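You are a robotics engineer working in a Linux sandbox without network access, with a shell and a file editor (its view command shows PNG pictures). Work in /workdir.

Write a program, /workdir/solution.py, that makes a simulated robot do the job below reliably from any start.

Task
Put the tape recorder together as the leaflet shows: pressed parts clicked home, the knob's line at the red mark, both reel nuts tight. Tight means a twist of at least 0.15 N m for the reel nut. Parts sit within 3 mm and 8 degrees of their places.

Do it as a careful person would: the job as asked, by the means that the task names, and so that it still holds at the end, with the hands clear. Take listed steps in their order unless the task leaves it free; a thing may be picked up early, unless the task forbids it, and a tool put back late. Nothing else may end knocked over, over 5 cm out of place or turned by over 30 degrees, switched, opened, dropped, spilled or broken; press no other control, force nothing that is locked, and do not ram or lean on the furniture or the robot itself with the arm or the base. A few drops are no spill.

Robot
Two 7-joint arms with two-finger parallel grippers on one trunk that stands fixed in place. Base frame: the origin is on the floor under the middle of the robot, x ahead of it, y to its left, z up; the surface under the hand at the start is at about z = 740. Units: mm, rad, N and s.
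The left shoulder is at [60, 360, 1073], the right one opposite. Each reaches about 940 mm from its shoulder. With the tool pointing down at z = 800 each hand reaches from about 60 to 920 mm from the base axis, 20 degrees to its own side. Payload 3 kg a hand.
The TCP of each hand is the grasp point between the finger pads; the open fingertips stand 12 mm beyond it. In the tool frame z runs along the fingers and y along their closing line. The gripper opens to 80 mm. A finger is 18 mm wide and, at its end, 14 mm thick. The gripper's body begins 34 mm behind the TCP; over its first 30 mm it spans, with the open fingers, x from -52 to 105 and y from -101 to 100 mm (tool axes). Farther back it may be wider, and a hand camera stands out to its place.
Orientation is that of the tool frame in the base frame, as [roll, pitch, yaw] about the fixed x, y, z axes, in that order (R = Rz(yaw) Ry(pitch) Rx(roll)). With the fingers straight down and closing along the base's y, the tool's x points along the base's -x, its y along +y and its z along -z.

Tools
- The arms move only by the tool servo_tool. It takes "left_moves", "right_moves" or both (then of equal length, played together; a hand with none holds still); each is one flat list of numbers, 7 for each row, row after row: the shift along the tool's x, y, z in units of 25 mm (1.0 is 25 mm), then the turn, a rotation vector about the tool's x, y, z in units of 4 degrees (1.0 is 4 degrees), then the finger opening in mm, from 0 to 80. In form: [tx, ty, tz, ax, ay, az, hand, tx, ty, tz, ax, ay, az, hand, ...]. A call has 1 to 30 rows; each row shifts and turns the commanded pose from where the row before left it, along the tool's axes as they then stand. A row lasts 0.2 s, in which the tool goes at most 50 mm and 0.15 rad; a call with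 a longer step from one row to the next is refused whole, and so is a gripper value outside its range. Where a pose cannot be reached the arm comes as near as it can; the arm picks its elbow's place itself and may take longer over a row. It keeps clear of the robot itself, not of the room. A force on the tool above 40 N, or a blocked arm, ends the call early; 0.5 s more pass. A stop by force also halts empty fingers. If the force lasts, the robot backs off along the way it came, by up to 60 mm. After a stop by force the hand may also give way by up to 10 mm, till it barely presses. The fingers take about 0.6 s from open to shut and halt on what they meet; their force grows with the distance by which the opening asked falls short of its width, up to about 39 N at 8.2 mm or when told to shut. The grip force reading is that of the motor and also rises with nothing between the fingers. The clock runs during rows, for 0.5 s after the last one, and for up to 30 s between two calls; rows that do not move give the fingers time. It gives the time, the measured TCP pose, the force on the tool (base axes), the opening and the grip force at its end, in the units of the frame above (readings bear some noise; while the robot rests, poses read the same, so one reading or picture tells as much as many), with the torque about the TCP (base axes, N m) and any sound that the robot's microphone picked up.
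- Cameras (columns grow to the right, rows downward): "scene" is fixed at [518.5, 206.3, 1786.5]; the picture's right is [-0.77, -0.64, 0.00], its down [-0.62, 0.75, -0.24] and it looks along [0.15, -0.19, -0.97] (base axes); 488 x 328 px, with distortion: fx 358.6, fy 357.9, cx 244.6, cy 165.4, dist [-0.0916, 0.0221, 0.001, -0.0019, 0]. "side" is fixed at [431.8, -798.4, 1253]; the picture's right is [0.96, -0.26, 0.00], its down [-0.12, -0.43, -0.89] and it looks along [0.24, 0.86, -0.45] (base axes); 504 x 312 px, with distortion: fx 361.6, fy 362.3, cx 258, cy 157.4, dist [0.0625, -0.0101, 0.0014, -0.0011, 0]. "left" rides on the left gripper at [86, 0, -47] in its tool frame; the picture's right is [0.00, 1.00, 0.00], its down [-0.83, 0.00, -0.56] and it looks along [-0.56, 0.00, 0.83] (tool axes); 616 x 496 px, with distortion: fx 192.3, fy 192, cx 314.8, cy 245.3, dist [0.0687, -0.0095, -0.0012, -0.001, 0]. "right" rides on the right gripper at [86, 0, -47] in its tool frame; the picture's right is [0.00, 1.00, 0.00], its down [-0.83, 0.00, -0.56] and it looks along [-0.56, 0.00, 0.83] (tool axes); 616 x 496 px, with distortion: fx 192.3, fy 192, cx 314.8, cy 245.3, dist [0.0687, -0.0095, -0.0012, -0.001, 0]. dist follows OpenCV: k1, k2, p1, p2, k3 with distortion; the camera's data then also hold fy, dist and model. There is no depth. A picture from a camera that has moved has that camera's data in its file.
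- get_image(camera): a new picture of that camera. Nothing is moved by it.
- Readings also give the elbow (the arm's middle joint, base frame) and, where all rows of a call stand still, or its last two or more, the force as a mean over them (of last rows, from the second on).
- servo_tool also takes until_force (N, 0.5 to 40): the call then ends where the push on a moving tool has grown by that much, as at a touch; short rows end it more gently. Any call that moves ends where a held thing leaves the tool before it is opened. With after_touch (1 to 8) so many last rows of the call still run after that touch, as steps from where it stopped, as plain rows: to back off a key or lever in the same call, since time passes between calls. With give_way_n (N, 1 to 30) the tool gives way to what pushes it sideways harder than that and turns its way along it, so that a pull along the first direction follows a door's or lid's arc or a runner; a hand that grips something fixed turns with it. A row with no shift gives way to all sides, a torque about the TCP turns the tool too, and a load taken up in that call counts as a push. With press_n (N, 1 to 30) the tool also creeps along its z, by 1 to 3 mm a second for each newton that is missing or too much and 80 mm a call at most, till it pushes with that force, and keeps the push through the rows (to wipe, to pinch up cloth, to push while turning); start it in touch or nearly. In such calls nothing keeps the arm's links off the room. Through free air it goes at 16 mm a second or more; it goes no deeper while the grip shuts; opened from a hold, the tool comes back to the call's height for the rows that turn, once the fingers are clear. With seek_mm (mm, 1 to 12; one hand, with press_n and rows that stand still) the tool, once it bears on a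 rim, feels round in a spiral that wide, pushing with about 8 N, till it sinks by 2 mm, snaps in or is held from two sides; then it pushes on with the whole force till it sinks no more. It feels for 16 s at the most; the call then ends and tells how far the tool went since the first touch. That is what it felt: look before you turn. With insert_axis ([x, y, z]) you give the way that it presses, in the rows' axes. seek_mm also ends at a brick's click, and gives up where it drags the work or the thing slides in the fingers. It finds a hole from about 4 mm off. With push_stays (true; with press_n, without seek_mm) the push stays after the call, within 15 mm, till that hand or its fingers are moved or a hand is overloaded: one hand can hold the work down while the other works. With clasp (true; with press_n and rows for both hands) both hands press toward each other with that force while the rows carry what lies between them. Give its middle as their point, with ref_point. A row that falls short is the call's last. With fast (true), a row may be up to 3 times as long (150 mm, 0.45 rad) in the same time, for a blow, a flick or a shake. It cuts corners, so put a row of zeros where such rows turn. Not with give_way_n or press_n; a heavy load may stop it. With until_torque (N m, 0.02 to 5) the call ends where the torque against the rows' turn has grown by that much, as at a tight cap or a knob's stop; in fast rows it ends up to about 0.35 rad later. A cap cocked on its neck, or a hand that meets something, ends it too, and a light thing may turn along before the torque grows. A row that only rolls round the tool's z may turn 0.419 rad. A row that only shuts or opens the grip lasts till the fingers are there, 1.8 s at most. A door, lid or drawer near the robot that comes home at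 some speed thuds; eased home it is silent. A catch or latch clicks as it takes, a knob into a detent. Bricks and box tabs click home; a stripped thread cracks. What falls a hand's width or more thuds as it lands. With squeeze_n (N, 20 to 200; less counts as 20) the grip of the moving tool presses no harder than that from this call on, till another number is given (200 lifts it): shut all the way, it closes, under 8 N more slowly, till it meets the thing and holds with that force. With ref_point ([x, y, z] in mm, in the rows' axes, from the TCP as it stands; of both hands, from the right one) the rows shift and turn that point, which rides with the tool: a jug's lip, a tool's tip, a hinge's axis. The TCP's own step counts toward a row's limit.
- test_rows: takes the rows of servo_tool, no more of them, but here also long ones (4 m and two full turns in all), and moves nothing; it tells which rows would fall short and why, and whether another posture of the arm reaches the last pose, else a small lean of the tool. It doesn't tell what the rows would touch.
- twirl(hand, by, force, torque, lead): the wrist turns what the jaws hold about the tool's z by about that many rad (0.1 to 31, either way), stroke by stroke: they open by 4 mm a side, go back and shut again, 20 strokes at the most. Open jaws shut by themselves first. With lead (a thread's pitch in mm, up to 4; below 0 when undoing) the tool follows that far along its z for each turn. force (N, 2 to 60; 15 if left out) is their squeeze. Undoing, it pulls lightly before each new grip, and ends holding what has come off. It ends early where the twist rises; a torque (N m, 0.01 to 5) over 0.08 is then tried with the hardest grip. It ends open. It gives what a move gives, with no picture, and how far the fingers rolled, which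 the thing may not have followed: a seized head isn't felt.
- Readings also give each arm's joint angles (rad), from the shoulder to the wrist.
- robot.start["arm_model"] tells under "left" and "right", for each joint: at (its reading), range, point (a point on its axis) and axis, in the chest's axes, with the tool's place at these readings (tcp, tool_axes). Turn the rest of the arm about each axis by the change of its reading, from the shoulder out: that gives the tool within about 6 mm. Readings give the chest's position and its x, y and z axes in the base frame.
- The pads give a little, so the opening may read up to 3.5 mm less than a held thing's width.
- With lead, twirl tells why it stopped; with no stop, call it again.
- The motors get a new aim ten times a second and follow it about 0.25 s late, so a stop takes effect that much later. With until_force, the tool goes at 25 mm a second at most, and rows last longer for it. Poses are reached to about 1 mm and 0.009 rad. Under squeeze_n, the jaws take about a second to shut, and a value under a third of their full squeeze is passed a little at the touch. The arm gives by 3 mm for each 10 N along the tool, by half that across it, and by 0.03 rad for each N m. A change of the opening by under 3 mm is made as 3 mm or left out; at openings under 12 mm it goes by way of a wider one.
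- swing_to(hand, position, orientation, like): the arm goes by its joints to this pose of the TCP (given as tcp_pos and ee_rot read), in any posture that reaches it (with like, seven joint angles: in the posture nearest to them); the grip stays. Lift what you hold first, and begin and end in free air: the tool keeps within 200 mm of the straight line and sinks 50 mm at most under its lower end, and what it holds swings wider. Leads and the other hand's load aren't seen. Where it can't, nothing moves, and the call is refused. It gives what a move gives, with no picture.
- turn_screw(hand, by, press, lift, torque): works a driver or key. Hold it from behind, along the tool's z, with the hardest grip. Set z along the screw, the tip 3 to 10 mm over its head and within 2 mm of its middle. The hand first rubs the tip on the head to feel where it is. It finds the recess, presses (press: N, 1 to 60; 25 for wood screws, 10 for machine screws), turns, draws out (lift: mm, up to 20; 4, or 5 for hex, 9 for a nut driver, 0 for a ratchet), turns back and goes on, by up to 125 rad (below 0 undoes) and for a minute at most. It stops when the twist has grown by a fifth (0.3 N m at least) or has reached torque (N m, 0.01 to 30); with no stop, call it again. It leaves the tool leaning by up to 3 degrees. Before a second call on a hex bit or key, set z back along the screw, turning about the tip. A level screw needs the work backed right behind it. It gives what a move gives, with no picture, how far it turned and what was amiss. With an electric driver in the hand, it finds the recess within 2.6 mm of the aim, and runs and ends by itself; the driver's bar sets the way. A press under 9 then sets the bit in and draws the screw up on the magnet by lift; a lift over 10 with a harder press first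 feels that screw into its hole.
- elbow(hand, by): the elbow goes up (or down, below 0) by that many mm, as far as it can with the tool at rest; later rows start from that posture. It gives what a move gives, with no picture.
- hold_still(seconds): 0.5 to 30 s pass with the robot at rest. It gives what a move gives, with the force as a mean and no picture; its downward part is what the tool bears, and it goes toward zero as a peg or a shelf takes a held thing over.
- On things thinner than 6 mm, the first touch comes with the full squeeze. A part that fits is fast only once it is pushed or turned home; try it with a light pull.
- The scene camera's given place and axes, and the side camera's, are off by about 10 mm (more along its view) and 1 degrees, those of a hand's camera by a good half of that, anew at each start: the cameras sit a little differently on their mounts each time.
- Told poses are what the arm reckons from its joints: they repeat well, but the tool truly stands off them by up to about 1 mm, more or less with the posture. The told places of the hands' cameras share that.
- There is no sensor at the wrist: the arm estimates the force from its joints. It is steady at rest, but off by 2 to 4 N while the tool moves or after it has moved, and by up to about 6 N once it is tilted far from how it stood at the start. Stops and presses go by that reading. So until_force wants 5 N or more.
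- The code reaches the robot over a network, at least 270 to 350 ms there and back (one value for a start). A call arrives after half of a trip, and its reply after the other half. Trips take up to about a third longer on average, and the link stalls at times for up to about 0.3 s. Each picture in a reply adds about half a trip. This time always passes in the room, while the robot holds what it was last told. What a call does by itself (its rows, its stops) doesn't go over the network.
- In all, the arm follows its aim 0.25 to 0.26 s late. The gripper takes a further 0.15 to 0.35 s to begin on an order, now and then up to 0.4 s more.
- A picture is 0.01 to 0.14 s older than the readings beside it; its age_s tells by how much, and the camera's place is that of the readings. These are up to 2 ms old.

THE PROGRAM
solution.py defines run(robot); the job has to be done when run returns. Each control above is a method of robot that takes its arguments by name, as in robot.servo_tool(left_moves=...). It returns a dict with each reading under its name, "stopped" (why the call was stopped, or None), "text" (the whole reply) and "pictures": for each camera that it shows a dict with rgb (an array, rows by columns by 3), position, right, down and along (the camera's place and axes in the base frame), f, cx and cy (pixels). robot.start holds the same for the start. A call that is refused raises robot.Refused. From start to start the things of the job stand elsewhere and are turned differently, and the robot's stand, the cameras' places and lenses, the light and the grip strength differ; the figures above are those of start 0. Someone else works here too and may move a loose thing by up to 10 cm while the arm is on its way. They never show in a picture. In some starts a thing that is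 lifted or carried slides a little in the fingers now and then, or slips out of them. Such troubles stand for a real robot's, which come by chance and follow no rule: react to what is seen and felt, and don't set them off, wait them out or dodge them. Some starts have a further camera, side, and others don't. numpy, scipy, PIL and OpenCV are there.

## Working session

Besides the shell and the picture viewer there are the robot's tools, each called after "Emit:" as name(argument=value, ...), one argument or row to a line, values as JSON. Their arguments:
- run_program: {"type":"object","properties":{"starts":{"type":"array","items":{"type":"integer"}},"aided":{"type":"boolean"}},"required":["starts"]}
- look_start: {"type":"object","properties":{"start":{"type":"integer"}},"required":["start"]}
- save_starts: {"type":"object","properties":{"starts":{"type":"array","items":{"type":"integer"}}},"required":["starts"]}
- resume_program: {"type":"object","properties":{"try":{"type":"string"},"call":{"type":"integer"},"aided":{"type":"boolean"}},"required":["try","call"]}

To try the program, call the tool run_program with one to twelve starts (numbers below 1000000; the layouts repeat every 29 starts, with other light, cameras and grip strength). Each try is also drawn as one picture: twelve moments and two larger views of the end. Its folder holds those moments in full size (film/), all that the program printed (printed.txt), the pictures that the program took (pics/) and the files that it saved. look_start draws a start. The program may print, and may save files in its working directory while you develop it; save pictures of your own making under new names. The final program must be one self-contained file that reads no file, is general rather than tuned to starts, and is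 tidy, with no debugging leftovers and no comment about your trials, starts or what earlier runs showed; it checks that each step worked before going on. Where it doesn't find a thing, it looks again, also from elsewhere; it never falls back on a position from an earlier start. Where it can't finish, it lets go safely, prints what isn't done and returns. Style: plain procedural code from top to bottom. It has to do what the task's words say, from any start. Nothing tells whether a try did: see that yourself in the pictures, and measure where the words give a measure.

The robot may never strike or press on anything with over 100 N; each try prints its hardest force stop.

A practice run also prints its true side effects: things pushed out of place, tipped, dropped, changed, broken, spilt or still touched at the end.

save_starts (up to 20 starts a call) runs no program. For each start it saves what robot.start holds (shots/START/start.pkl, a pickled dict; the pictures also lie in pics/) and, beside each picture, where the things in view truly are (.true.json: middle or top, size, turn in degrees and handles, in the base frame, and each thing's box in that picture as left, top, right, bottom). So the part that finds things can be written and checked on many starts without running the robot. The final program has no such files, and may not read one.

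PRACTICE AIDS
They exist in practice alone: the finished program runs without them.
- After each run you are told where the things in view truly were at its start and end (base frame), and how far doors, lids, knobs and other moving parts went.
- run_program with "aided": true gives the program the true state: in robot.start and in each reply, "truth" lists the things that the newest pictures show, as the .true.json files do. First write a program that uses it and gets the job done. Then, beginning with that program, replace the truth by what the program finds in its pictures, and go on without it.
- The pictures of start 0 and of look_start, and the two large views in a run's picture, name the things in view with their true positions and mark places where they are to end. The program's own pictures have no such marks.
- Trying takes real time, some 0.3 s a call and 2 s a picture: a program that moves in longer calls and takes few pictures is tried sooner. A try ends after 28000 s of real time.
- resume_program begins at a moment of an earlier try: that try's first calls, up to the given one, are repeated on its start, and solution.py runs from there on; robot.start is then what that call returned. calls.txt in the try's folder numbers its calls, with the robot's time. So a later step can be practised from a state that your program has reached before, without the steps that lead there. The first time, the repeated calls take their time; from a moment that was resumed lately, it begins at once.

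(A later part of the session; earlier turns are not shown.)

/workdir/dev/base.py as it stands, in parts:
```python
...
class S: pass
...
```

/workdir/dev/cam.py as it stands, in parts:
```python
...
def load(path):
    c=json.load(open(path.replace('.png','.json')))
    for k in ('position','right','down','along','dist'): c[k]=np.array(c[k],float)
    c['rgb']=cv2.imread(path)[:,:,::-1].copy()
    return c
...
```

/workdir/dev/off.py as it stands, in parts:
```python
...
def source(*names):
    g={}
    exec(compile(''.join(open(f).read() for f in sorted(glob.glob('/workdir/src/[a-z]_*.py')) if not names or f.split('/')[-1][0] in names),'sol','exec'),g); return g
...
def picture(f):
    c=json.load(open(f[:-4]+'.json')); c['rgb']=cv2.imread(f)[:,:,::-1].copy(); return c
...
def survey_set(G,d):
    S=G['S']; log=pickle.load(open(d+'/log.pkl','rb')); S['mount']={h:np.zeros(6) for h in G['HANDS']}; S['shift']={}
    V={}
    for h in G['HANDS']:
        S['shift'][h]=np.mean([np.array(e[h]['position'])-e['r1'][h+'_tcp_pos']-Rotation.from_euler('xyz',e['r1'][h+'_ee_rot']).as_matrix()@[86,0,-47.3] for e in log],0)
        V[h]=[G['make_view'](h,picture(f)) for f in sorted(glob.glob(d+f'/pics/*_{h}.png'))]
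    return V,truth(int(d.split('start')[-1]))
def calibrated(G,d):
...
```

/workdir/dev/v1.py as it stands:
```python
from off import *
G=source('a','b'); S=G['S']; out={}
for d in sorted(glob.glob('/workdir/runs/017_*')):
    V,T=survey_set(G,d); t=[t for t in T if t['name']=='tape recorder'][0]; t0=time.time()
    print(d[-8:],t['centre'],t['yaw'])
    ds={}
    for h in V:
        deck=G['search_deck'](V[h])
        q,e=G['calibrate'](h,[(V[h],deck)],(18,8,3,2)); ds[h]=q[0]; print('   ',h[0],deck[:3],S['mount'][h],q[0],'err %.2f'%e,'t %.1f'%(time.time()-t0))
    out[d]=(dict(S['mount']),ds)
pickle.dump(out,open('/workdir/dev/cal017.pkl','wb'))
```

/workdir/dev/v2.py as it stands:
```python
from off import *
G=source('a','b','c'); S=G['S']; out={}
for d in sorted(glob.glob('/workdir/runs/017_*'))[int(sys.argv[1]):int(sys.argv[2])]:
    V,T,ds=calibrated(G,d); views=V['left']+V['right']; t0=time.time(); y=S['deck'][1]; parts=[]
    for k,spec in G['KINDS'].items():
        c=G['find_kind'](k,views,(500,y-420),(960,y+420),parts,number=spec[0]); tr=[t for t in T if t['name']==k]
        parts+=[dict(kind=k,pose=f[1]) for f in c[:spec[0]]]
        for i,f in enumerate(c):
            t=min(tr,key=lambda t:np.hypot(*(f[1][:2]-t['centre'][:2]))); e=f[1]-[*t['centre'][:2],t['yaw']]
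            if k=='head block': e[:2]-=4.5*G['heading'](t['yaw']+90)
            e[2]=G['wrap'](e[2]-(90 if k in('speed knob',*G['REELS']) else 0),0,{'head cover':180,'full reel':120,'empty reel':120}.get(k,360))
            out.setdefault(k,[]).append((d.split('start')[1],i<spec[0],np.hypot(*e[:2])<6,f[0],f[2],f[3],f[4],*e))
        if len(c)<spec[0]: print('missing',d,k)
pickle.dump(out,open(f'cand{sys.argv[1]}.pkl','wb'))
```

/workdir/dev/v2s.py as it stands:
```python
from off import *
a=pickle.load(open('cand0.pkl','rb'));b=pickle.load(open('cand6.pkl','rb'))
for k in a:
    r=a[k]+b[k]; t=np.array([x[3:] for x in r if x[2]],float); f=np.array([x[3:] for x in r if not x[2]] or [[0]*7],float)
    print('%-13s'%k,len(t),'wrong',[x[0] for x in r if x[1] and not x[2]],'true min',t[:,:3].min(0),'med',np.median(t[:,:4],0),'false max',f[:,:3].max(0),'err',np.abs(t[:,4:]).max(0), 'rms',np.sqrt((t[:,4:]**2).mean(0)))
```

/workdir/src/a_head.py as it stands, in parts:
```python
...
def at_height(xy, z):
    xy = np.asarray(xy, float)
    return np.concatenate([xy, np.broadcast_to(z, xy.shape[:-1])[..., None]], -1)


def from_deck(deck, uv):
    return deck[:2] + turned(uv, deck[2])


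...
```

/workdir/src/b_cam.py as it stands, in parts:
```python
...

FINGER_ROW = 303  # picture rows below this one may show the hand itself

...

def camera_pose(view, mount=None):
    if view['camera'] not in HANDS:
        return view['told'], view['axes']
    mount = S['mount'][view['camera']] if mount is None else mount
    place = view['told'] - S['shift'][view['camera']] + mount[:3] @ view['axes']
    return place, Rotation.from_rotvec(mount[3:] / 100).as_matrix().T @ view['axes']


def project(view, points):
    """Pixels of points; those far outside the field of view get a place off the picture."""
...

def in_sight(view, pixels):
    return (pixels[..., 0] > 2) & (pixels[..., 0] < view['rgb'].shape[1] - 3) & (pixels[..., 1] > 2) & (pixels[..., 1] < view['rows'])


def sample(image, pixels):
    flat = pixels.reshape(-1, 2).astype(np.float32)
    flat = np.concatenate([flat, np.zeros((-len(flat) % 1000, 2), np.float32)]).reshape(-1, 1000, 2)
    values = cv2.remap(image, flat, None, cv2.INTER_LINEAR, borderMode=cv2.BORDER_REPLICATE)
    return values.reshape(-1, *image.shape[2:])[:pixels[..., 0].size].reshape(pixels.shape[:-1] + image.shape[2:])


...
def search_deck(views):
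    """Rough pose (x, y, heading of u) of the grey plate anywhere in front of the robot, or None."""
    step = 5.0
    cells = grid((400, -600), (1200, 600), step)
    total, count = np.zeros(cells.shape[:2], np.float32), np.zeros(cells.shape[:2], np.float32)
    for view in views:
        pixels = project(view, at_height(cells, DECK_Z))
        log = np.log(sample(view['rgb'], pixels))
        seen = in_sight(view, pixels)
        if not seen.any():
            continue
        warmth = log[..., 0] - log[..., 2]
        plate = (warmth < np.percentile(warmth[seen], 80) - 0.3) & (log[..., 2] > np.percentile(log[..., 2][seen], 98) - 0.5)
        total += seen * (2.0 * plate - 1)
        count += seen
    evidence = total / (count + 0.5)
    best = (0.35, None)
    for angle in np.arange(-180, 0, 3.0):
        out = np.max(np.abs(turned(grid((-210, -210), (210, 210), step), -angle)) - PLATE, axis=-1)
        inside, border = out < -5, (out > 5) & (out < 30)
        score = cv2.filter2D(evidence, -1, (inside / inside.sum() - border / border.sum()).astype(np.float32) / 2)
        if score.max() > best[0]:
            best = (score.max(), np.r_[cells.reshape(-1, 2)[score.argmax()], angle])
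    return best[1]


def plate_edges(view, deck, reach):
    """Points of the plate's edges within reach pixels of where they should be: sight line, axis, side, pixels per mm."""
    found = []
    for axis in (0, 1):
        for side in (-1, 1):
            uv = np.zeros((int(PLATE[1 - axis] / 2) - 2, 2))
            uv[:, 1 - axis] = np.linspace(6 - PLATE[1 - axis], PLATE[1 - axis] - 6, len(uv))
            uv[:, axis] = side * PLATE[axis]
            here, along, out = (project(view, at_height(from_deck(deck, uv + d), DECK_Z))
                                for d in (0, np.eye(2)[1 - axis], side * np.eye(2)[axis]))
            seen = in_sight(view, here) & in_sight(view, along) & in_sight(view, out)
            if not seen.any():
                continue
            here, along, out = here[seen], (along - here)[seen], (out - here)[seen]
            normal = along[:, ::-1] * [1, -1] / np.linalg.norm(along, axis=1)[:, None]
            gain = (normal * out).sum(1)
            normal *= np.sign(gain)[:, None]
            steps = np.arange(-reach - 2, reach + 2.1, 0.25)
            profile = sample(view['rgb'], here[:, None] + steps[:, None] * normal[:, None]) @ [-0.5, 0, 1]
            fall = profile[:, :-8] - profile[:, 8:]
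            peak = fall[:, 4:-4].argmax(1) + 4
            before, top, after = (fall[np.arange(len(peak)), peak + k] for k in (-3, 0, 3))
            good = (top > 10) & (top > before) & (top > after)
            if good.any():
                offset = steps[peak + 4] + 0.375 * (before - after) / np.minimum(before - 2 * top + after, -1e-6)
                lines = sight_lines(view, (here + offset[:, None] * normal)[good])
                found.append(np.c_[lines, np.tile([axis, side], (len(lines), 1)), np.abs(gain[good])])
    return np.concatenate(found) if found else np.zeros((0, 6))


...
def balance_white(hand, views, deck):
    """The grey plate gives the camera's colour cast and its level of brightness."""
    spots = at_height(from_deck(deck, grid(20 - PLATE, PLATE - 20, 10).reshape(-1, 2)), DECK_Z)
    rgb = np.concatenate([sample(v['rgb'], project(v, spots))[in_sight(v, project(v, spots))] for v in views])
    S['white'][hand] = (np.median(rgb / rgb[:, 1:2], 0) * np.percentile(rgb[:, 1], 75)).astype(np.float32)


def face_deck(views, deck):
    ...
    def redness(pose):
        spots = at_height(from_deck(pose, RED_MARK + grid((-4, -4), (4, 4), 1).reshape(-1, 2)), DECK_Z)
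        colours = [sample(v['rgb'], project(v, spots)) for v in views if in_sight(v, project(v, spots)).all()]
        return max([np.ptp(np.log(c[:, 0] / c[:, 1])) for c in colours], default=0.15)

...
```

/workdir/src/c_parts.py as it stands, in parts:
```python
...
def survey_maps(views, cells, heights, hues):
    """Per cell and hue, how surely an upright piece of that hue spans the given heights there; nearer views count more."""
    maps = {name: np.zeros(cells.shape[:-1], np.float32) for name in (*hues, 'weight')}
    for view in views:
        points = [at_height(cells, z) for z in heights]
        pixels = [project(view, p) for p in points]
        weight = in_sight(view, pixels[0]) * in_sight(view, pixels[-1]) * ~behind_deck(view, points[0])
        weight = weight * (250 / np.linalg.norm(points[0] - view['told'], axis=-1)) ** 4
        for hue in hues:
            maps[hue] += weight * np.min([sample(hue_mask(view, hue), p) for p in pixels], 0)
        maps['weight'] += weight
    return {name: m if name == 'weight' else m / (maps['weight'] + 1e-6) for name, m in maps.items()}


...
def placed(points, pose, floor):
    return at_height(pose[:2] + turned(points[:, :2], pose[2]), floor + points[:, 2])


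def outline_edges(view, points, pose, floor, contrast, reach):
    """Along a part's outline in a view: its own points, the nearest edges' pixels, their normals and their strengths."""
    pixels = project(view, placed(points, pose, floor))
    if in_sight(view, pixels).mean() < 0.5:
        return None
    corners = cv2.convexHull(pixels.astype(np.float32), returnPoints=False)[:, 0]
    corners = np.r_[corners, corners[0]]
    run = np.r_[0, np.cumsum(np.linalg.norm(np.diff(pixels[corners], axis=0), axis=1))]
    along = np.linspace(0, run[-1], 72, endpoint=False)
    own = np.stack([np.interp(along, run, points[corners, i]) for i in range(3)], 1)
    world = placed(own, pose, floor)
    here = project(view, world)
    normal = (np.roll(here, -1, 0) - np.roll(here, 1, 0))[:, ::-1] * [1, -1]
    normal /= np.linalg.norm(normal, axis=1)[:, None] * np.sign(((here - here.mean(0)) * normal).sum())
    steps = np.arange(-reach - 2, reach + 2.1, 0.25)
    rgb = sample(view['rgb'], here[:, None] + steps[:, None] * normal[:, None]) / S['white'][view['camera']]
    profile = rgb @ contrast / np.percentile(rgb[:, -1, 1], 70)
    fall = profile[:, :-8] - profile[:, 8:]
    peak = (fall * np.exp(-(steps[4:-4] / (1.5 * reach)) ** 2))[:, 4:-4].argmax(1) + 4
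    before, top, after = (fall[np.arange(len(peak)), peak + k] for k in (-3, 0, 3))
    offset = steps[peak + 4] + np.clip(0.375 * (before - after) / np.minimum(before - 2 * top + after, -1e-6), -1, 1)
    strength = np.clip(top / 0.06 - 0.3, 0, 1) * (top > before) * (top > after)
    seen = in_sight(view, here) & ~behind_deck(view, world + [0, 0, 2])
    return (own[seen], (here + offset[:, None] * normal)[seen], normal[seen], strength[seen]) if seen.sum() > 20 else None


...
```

View /workdir/dev/m.png

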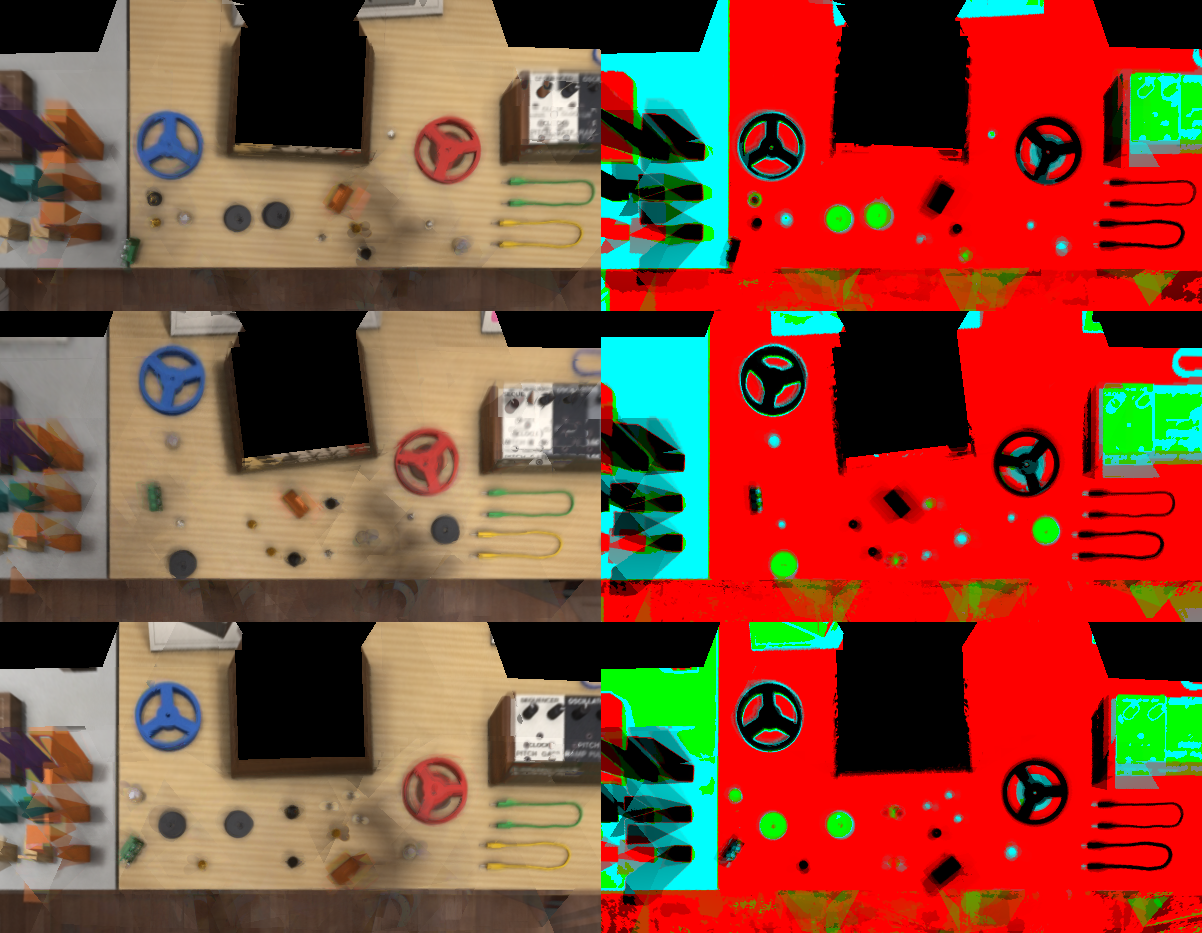

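```bash
cd /workdir; python - <<'E'
s=open('src/b_cam.py').read()
a=s.index("FINGER_ROW = 303"); b=s.index("def camera_pose")
s=s[:a]+'''CAMERA_SEAT = np.array([86, 0, -47.3])


def make_view(camera, picture, readings):
    """A picture with its told pose and, for a hand's camera, the pose and opening of that hand."""
    view = dict(camera=camera, told=np.array(picture['position'], float), dist=np.array(picture['dist'], float),
                axes=np.array([picture['right'], picture['down'], picture['along']], float),
                K=np.array([[picture['f'], 0, picture['cx']], [0, picture['fy'], picture['cy']], [0, 0, 1]]),
                rgb=cv2.GaussianBlur(picture['rgb'].astype(np.float32), (0, 0), 0.7) + 6)
    if camera in HANDS:
        view['tcp'], view['tool'] = tool_pose(camera, readings)
        view['opening'] = readings[camera + '_grip_width']
        view['told'] = view['tcp'] + view['tool'] @ CAMERA_SEAT
    return view


def tool_pose(hand, readings):
    return np.array(readings[hand + '_tcp_pos'], float), Rotation.from_euler('xyz', readings[hand + '_ee_rot']).as_matrix()


'''+s[b:]
s=s.replace("view['told'] - S['shift'][view['camera']] + mount","view['told'] + mount")
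a=s.index("def in_sight"); b=s.index("def sample")
s=s[:a]+'''def in_sight(view, points):
    """Whether points lie in the picture and are not hidden by the hand's own fingers or body."""
    pixels = project(view, points)
    seen = ((pixels > 2) & (pixels < np.array(view['rgb'].shape[1::-1]) - 3)).all(-1)
    if view['camera'] in HANDS:
        eye, q = ((p - view['tcp']) @ view['tool'] for p in (camera_pose(view)[0], points))
        crossing = eye + (q - eye) * ((eye[0] - 11) / np.maximum(eye[0] - q[..., :1], 1e-6))
        hidden = (crossing[..., 2] < 16) & (np.abs(crossing[..., 1]) > view['opening'] / 2 - 1.5) | (crossing[..., 2] < -25)
        seen &= ~((q[..., 0] < 11) & hidden)
    return seen


'''+s[b:]
s=s.replace('''        pixels = project(view, at_height(cells, DECK_Z))
        log = np.log(sample(view['rgb'], pixels))
        seen = in_sight(view, pixels)
''','''        log = np.log(sample(view['rgb'], project(view, at_height(cells, DECK_Z))))
        seen = in_sight(view, at_height(cells, DECK_Z))
''')
s=s.replace('''            here, along, out = (project(view, at_height(from_deck(deck, uv + d), DECK_Z))
                                for d in (0, np.eye(2)[1 - axis], side * np.eye(2)[axis]))
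            seen = in_sight(view, here) & in_sight(view, along) & in_sight(view, out)
''','''            spots = [at_height(from_deck(deck, uv + d), DECK_Z) for d in (0, np.eye(2)[1 - axis], side * np.eye(2)[axis])]
            here, along, out = (project(view, p) for p in spots)
            seen = in_sight(view, spots[0]) & in_sight(view, spots[2])
''')
s=s.replace("[in_sight(v, project(v, spots))]","[in_sight(v, spots)]").replace("if in_sight(v, project(v, spots)).all()","if in_sight(v, spots).all()")
open('src/b_cam.py','w').write(s)
s=open('src/c_parts.py').read()
s=s.replace("in_sight(view, pixels[0]) * in_sight(view, pixels[-1])","in_sight(view, points[0]) * in_sight(view, points[-1])")
s=s.replace("    if in_sight(view, pixels).mean() < 0.5:","    if in_sight(view, placed(points, pose, floor)).mean() < 0.3 or pixels.min() < -60:")
s=s.replace("seen = in_sight(view, here) &","seen = in_sight(view, world) &")
open('src/c_parts.py','w').write(s)
s=open('dev/off.py').read()
a=s.index("    V={}\n"); b=s.index("    return V,truth")
s=s[:a]+'''    V={}; st=pickle.load(open(f"/workdir/shots/{d.split('start')[-1]}/start.pkl",'rb'))
    for h in G['HANDS']:
        V[h]=[G['make_view'](h,picture(f),r) for f,r in zip(sorted(glob.glob(d+f'/pics/*_{h}.png')),[st]+[e['r1'] for e in log])]
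'''+s[b:]
open('dev/off.py','w').write(s)
E
cd dev; python v1.py | cut -c1-110 | tail -22;  export OMP_NUM_THREADS=1; python v2.py 0 6 > o1.txt & python v2.py 6 12 > o2.txt; wait; cat o1.txt o2.txt; python v2s.py
```

```text
    r [865.  50. -90.] [ 3.19  0.52 -3.41 -0.96 -0.08 -0.47] [867.16  67.66 -92.94] err 0.13 t 0.9
_start25 [880.0, 72.0, 792.0] -92.0
    l [885.  65. -90.] [-7.21 -1.05 13.39 -0.22 -0.39 -0.19] [880.09  72.19 -91.92] err 0.14 t 0.4
    r [880.  65. -90.] [ 5.32  1.22  2.91  0.08  0.07 -0.32] [879.56  71.11 -91.88] err 0.10 t 0.9
_start26 [872.0, -93.0, 792.0] -95.0
    l [ 875. -100.  -96.] [ 2.12  3.14  1.3   1.36  0.73 -0.18] [871.46 -93.22 -94.69] err 0.11 t 0.4
    r [875. -90. -93.] [-5.41  1.82  2.62  0.76  0.83 -0.08] [872.01 -93.09 -94.55] err 0.14 t 0.9
_start27 [873.0, -44.0, 792.0] -89.0
    l [870. -50. -90.] [ 3.36 -1.58 -3.73 -0.19  0.24  0.01] [872.71 -44.11 -88.87] err 0.13 t 0.4
    r [860. -55. -90.] [ -1.37   4.28 -10.6   -0.21  -0.07  -0.06] [872.   -43.39 -88.55] err 0.11 t 0.9
7_start3 [871.0, 13.0, 792.0] -90.0
    l [865.  25. -90.] [ 0.44  2.17 -1.54 -1.1  -0.92  0.37] [870.64  13.2  -89.79] err 0.11 t 0.5
    r [860.   0. -90.] [-0.84  6.1  -4.23 -0.28 -0.36 -1.38] [869.73  13.74 -89.54] err 0.14 t 0.9
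7_start5 [864.0, 65.0, 792.0] -89.0
    l [860.  70. -90.] [ 2.27  3.06  0.04 -0.34  0.94  1.14] [862.92  64.39 -89.42] err 0.13 t 0.4
    r [855.  45. -90.] [-7.2   5.54  1.43 -1.13  0.93  0.05] [862.65  66.09 -89.11] err 0.13 t 0.8
7_start7 [879.0, -55.0, 792.0] 92.0
    l [870. -40. -90.] [-1.75  6.11  1.77 -0.69 -0.71  0.56] [879.14 -54.32 -88.13] err 0.10 t 0.4
    r [890. -50. -90.] [ 1.02 -2.26  4.51  0.35  0.8  -0.28] [879.18 -54.04 -88.04] err 0.18 t 0.8
7_start8 [894.0, 115.0, 792.0] -88.0
    l [880. 110. -90.] [ 2.11  1.94  2.47 -0.68  0.23 -1.06] [893.   114.83 -88.45] err 0.13 t 0.5
    r [880. 110. -90.] [ 0.    2.34 -3.16 -0.51 -1.66  0.37] [893.57 114.02 -88.53] err 0.19 t 0.9
full reel     12 wrong [] true min [0.78 0.68 0.74] med [0.84 0.85 0.84 0.09] false max [0. 0. 0.] err [1.8  1.39 1.96] rms [0.84 0.81 0.84]
empty reel    12 wrong [] true min [0.68 0.56 0.64] med [0.75 0.76 0.78 0.17] false max [0. 0. 0.] err [1.94 2.23 2.1 ] rms [0.82 1.03 0.86]
reel platter  24 wrong [] true min [0.86 0.77 0.95] med [ 0.94  0.9   0.99 -0.1 ] false max [0.29 0.41 0.31] err [  1.42   1.35 169.  ] rms [  0.49   0.59 100.09]
head cover    12 wrong [] true min [0.72 0.64 0.78] med [ 0.87  0.78  0.93 -0.19] false max [0.44 0.45 0.45] err [0.72 0.91 0.44] rms [0.41 0.63 0.28]
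head block    12 wrong [] true min [0.66 0.48 0.79] med [0.79 0.66 0.91 0.15] false max [0.64 0.56 0.73] err [0.82 2.1  0.76] rms [0.49 0.82 0.41]
pinch roller  12 wrong [] true min [0.4  0.17 0.85] med [ 0.66  0.45  0.95 -0.37] false max [0.22 0.23 0.28] err [  1.54   0.85 178.  ] rms [ 0.63  0.47 92.63]
speed knob    12 wrong [] true min [0.57 0.42 0.71] med [ 0.8   0.71  0.9  -0.45] false max [0.28 0.32 0.43] err [ 0.87  2.19 11.95] rms [0.51 0.86 5.  ]
reel nut      24 wrong [] true min [0.71 0.7  0.61] med [ 0.92  0.88  0.97 -0.1 ] false max [0.29 0.6  0.16] err [  1.67   1.06 180.  ] rms [  0.54   0.57 116.27]
guide roller  24 wrong [] true min [0.4  0.26 0.59] med [ 0.64  0.5   0.87 -0.19] false max [0.35 0.32 0.52] err [  0.91   1.81 176.  ] rms [  0.44   0.69 106.86]
roller cap    36 wrong [] true min [0.52 0.82 0.27] med [ 0.72  0.95  0.57 -0.41] false max [0.4  0.52 0.37] err [  1.49   2.21 171.  ] rms [  0.57   0.76 109.96]
```

```bash
cd /workdir/dev; cat > q.py <<'E'
from off import *
G=source('a','b'); S=G['S']; R={}
for d in sorted(glob.glob('/workdir/runs/017_*')):
  for mode in ('tcp','told-shift','told'):
    V,T=survey_set(G,d); t=[t for t in T if t['name']=='tape recorder'][0]; qs=[]
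    for h in V:
        for v,f in zip(V[h],sorted(glob.glob(d+f'/pics/*_{h}.png'))):
            p=np.array(json.load(open(f[:-4]+'.json'))['position'])
            if mode=='told-shift' and d[-2:]=='19': print(h,p-v['told'],end='')
            if mode!='tcp': v['told']=p-(S['shift'][h] if mode!='told' else 0)
        q,e=G['calibrate'](h,[(V[h],G['search_deck'](V[h]))],(18,8,3,2)); qs.append(q[0])
        R.setdefault((mode,h),[]).append([e,*(q[0][:2]-t['centre'][:2])])
    R.setdefault((mode,'diff'),[]).append(qs[0]-qs[1])
print()
for k,v in R.items(): print(k,np.mean(v,0),np.std(v,0))
E
python q.py
```

```text
Traceback (most recent call last):
  File "/workdir/dev/q.py", line 10, in <module>
    if mode!='tcp': v['told']=p-(S['shift'][h] if mode!='told' else 0)
                                 ~~~~~~~~~~^^^
KeyError: 'left'
```

```bash
cd /workdir/dev; sed -i "s/^    for h in V:$/    for h in V:\n        sh=np.mean([np.array(json.load(open(f[:-4]+'.json'))['position'])-v['told'] for v,f in zip(V[h],sorted(glob.glob(d+f'\/pics\/*_{h}.png')))],0)/; s/S\['shift'\]\[h\]/sh/" q.py; python q.py
```

```text
left [0.3  0.01 0.2 ]left [0.1  0.02 0.2 ]left [ 0.54  0.43 -0.04]left [0.3  0.22 0.43]left [0.27 0.41 0.47]left [0.1  0.13 0.36]left [-0.09  0.1   0.17]right [ 0.5  -1.26  0.1 ]right [ 0.6  -1.56  0.  ]right [ 0.31 -1.7   0.03]right [ 0.3  -1.12  0.3 ]right [ 0.14 -1.33 -0.01]right [ 0.53 -1.17 -0.37]right [ 0.05 -1.08 -0.34]
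('tcp', 'left') [ 0.13 -0.37  0.41] [0.02 0.47 0.75]
('tcp', 'right') [ 0.15 -0.49  0.06] [0.03 0.54 0.68]
('tcp', 'diff') [ 0.12  0.35 -0.12] [0.62 1.09 0.13]
('told-shift', 'left') [ 0.13 -0.45  0.44] [0.02 0.46 0.75]
('told-shift', 'right') [ 0.14 -0.56  0.03] [0.03 0.6  0.57]
('told-shift', 'diff') [ 0.11  0.41 -0.12] [0.6  1.08 0.12]
('told', 'left') [ 0.13 -0.34  0.42] [0.02 0.59 0.76]
('told', 'right') [ 0.14 -0.67 -0.07] [0.03 1.34 1.42]
('told', 'diff') [ 0.33  0.49 -0.12] [1.71 1.84 0.12]
```

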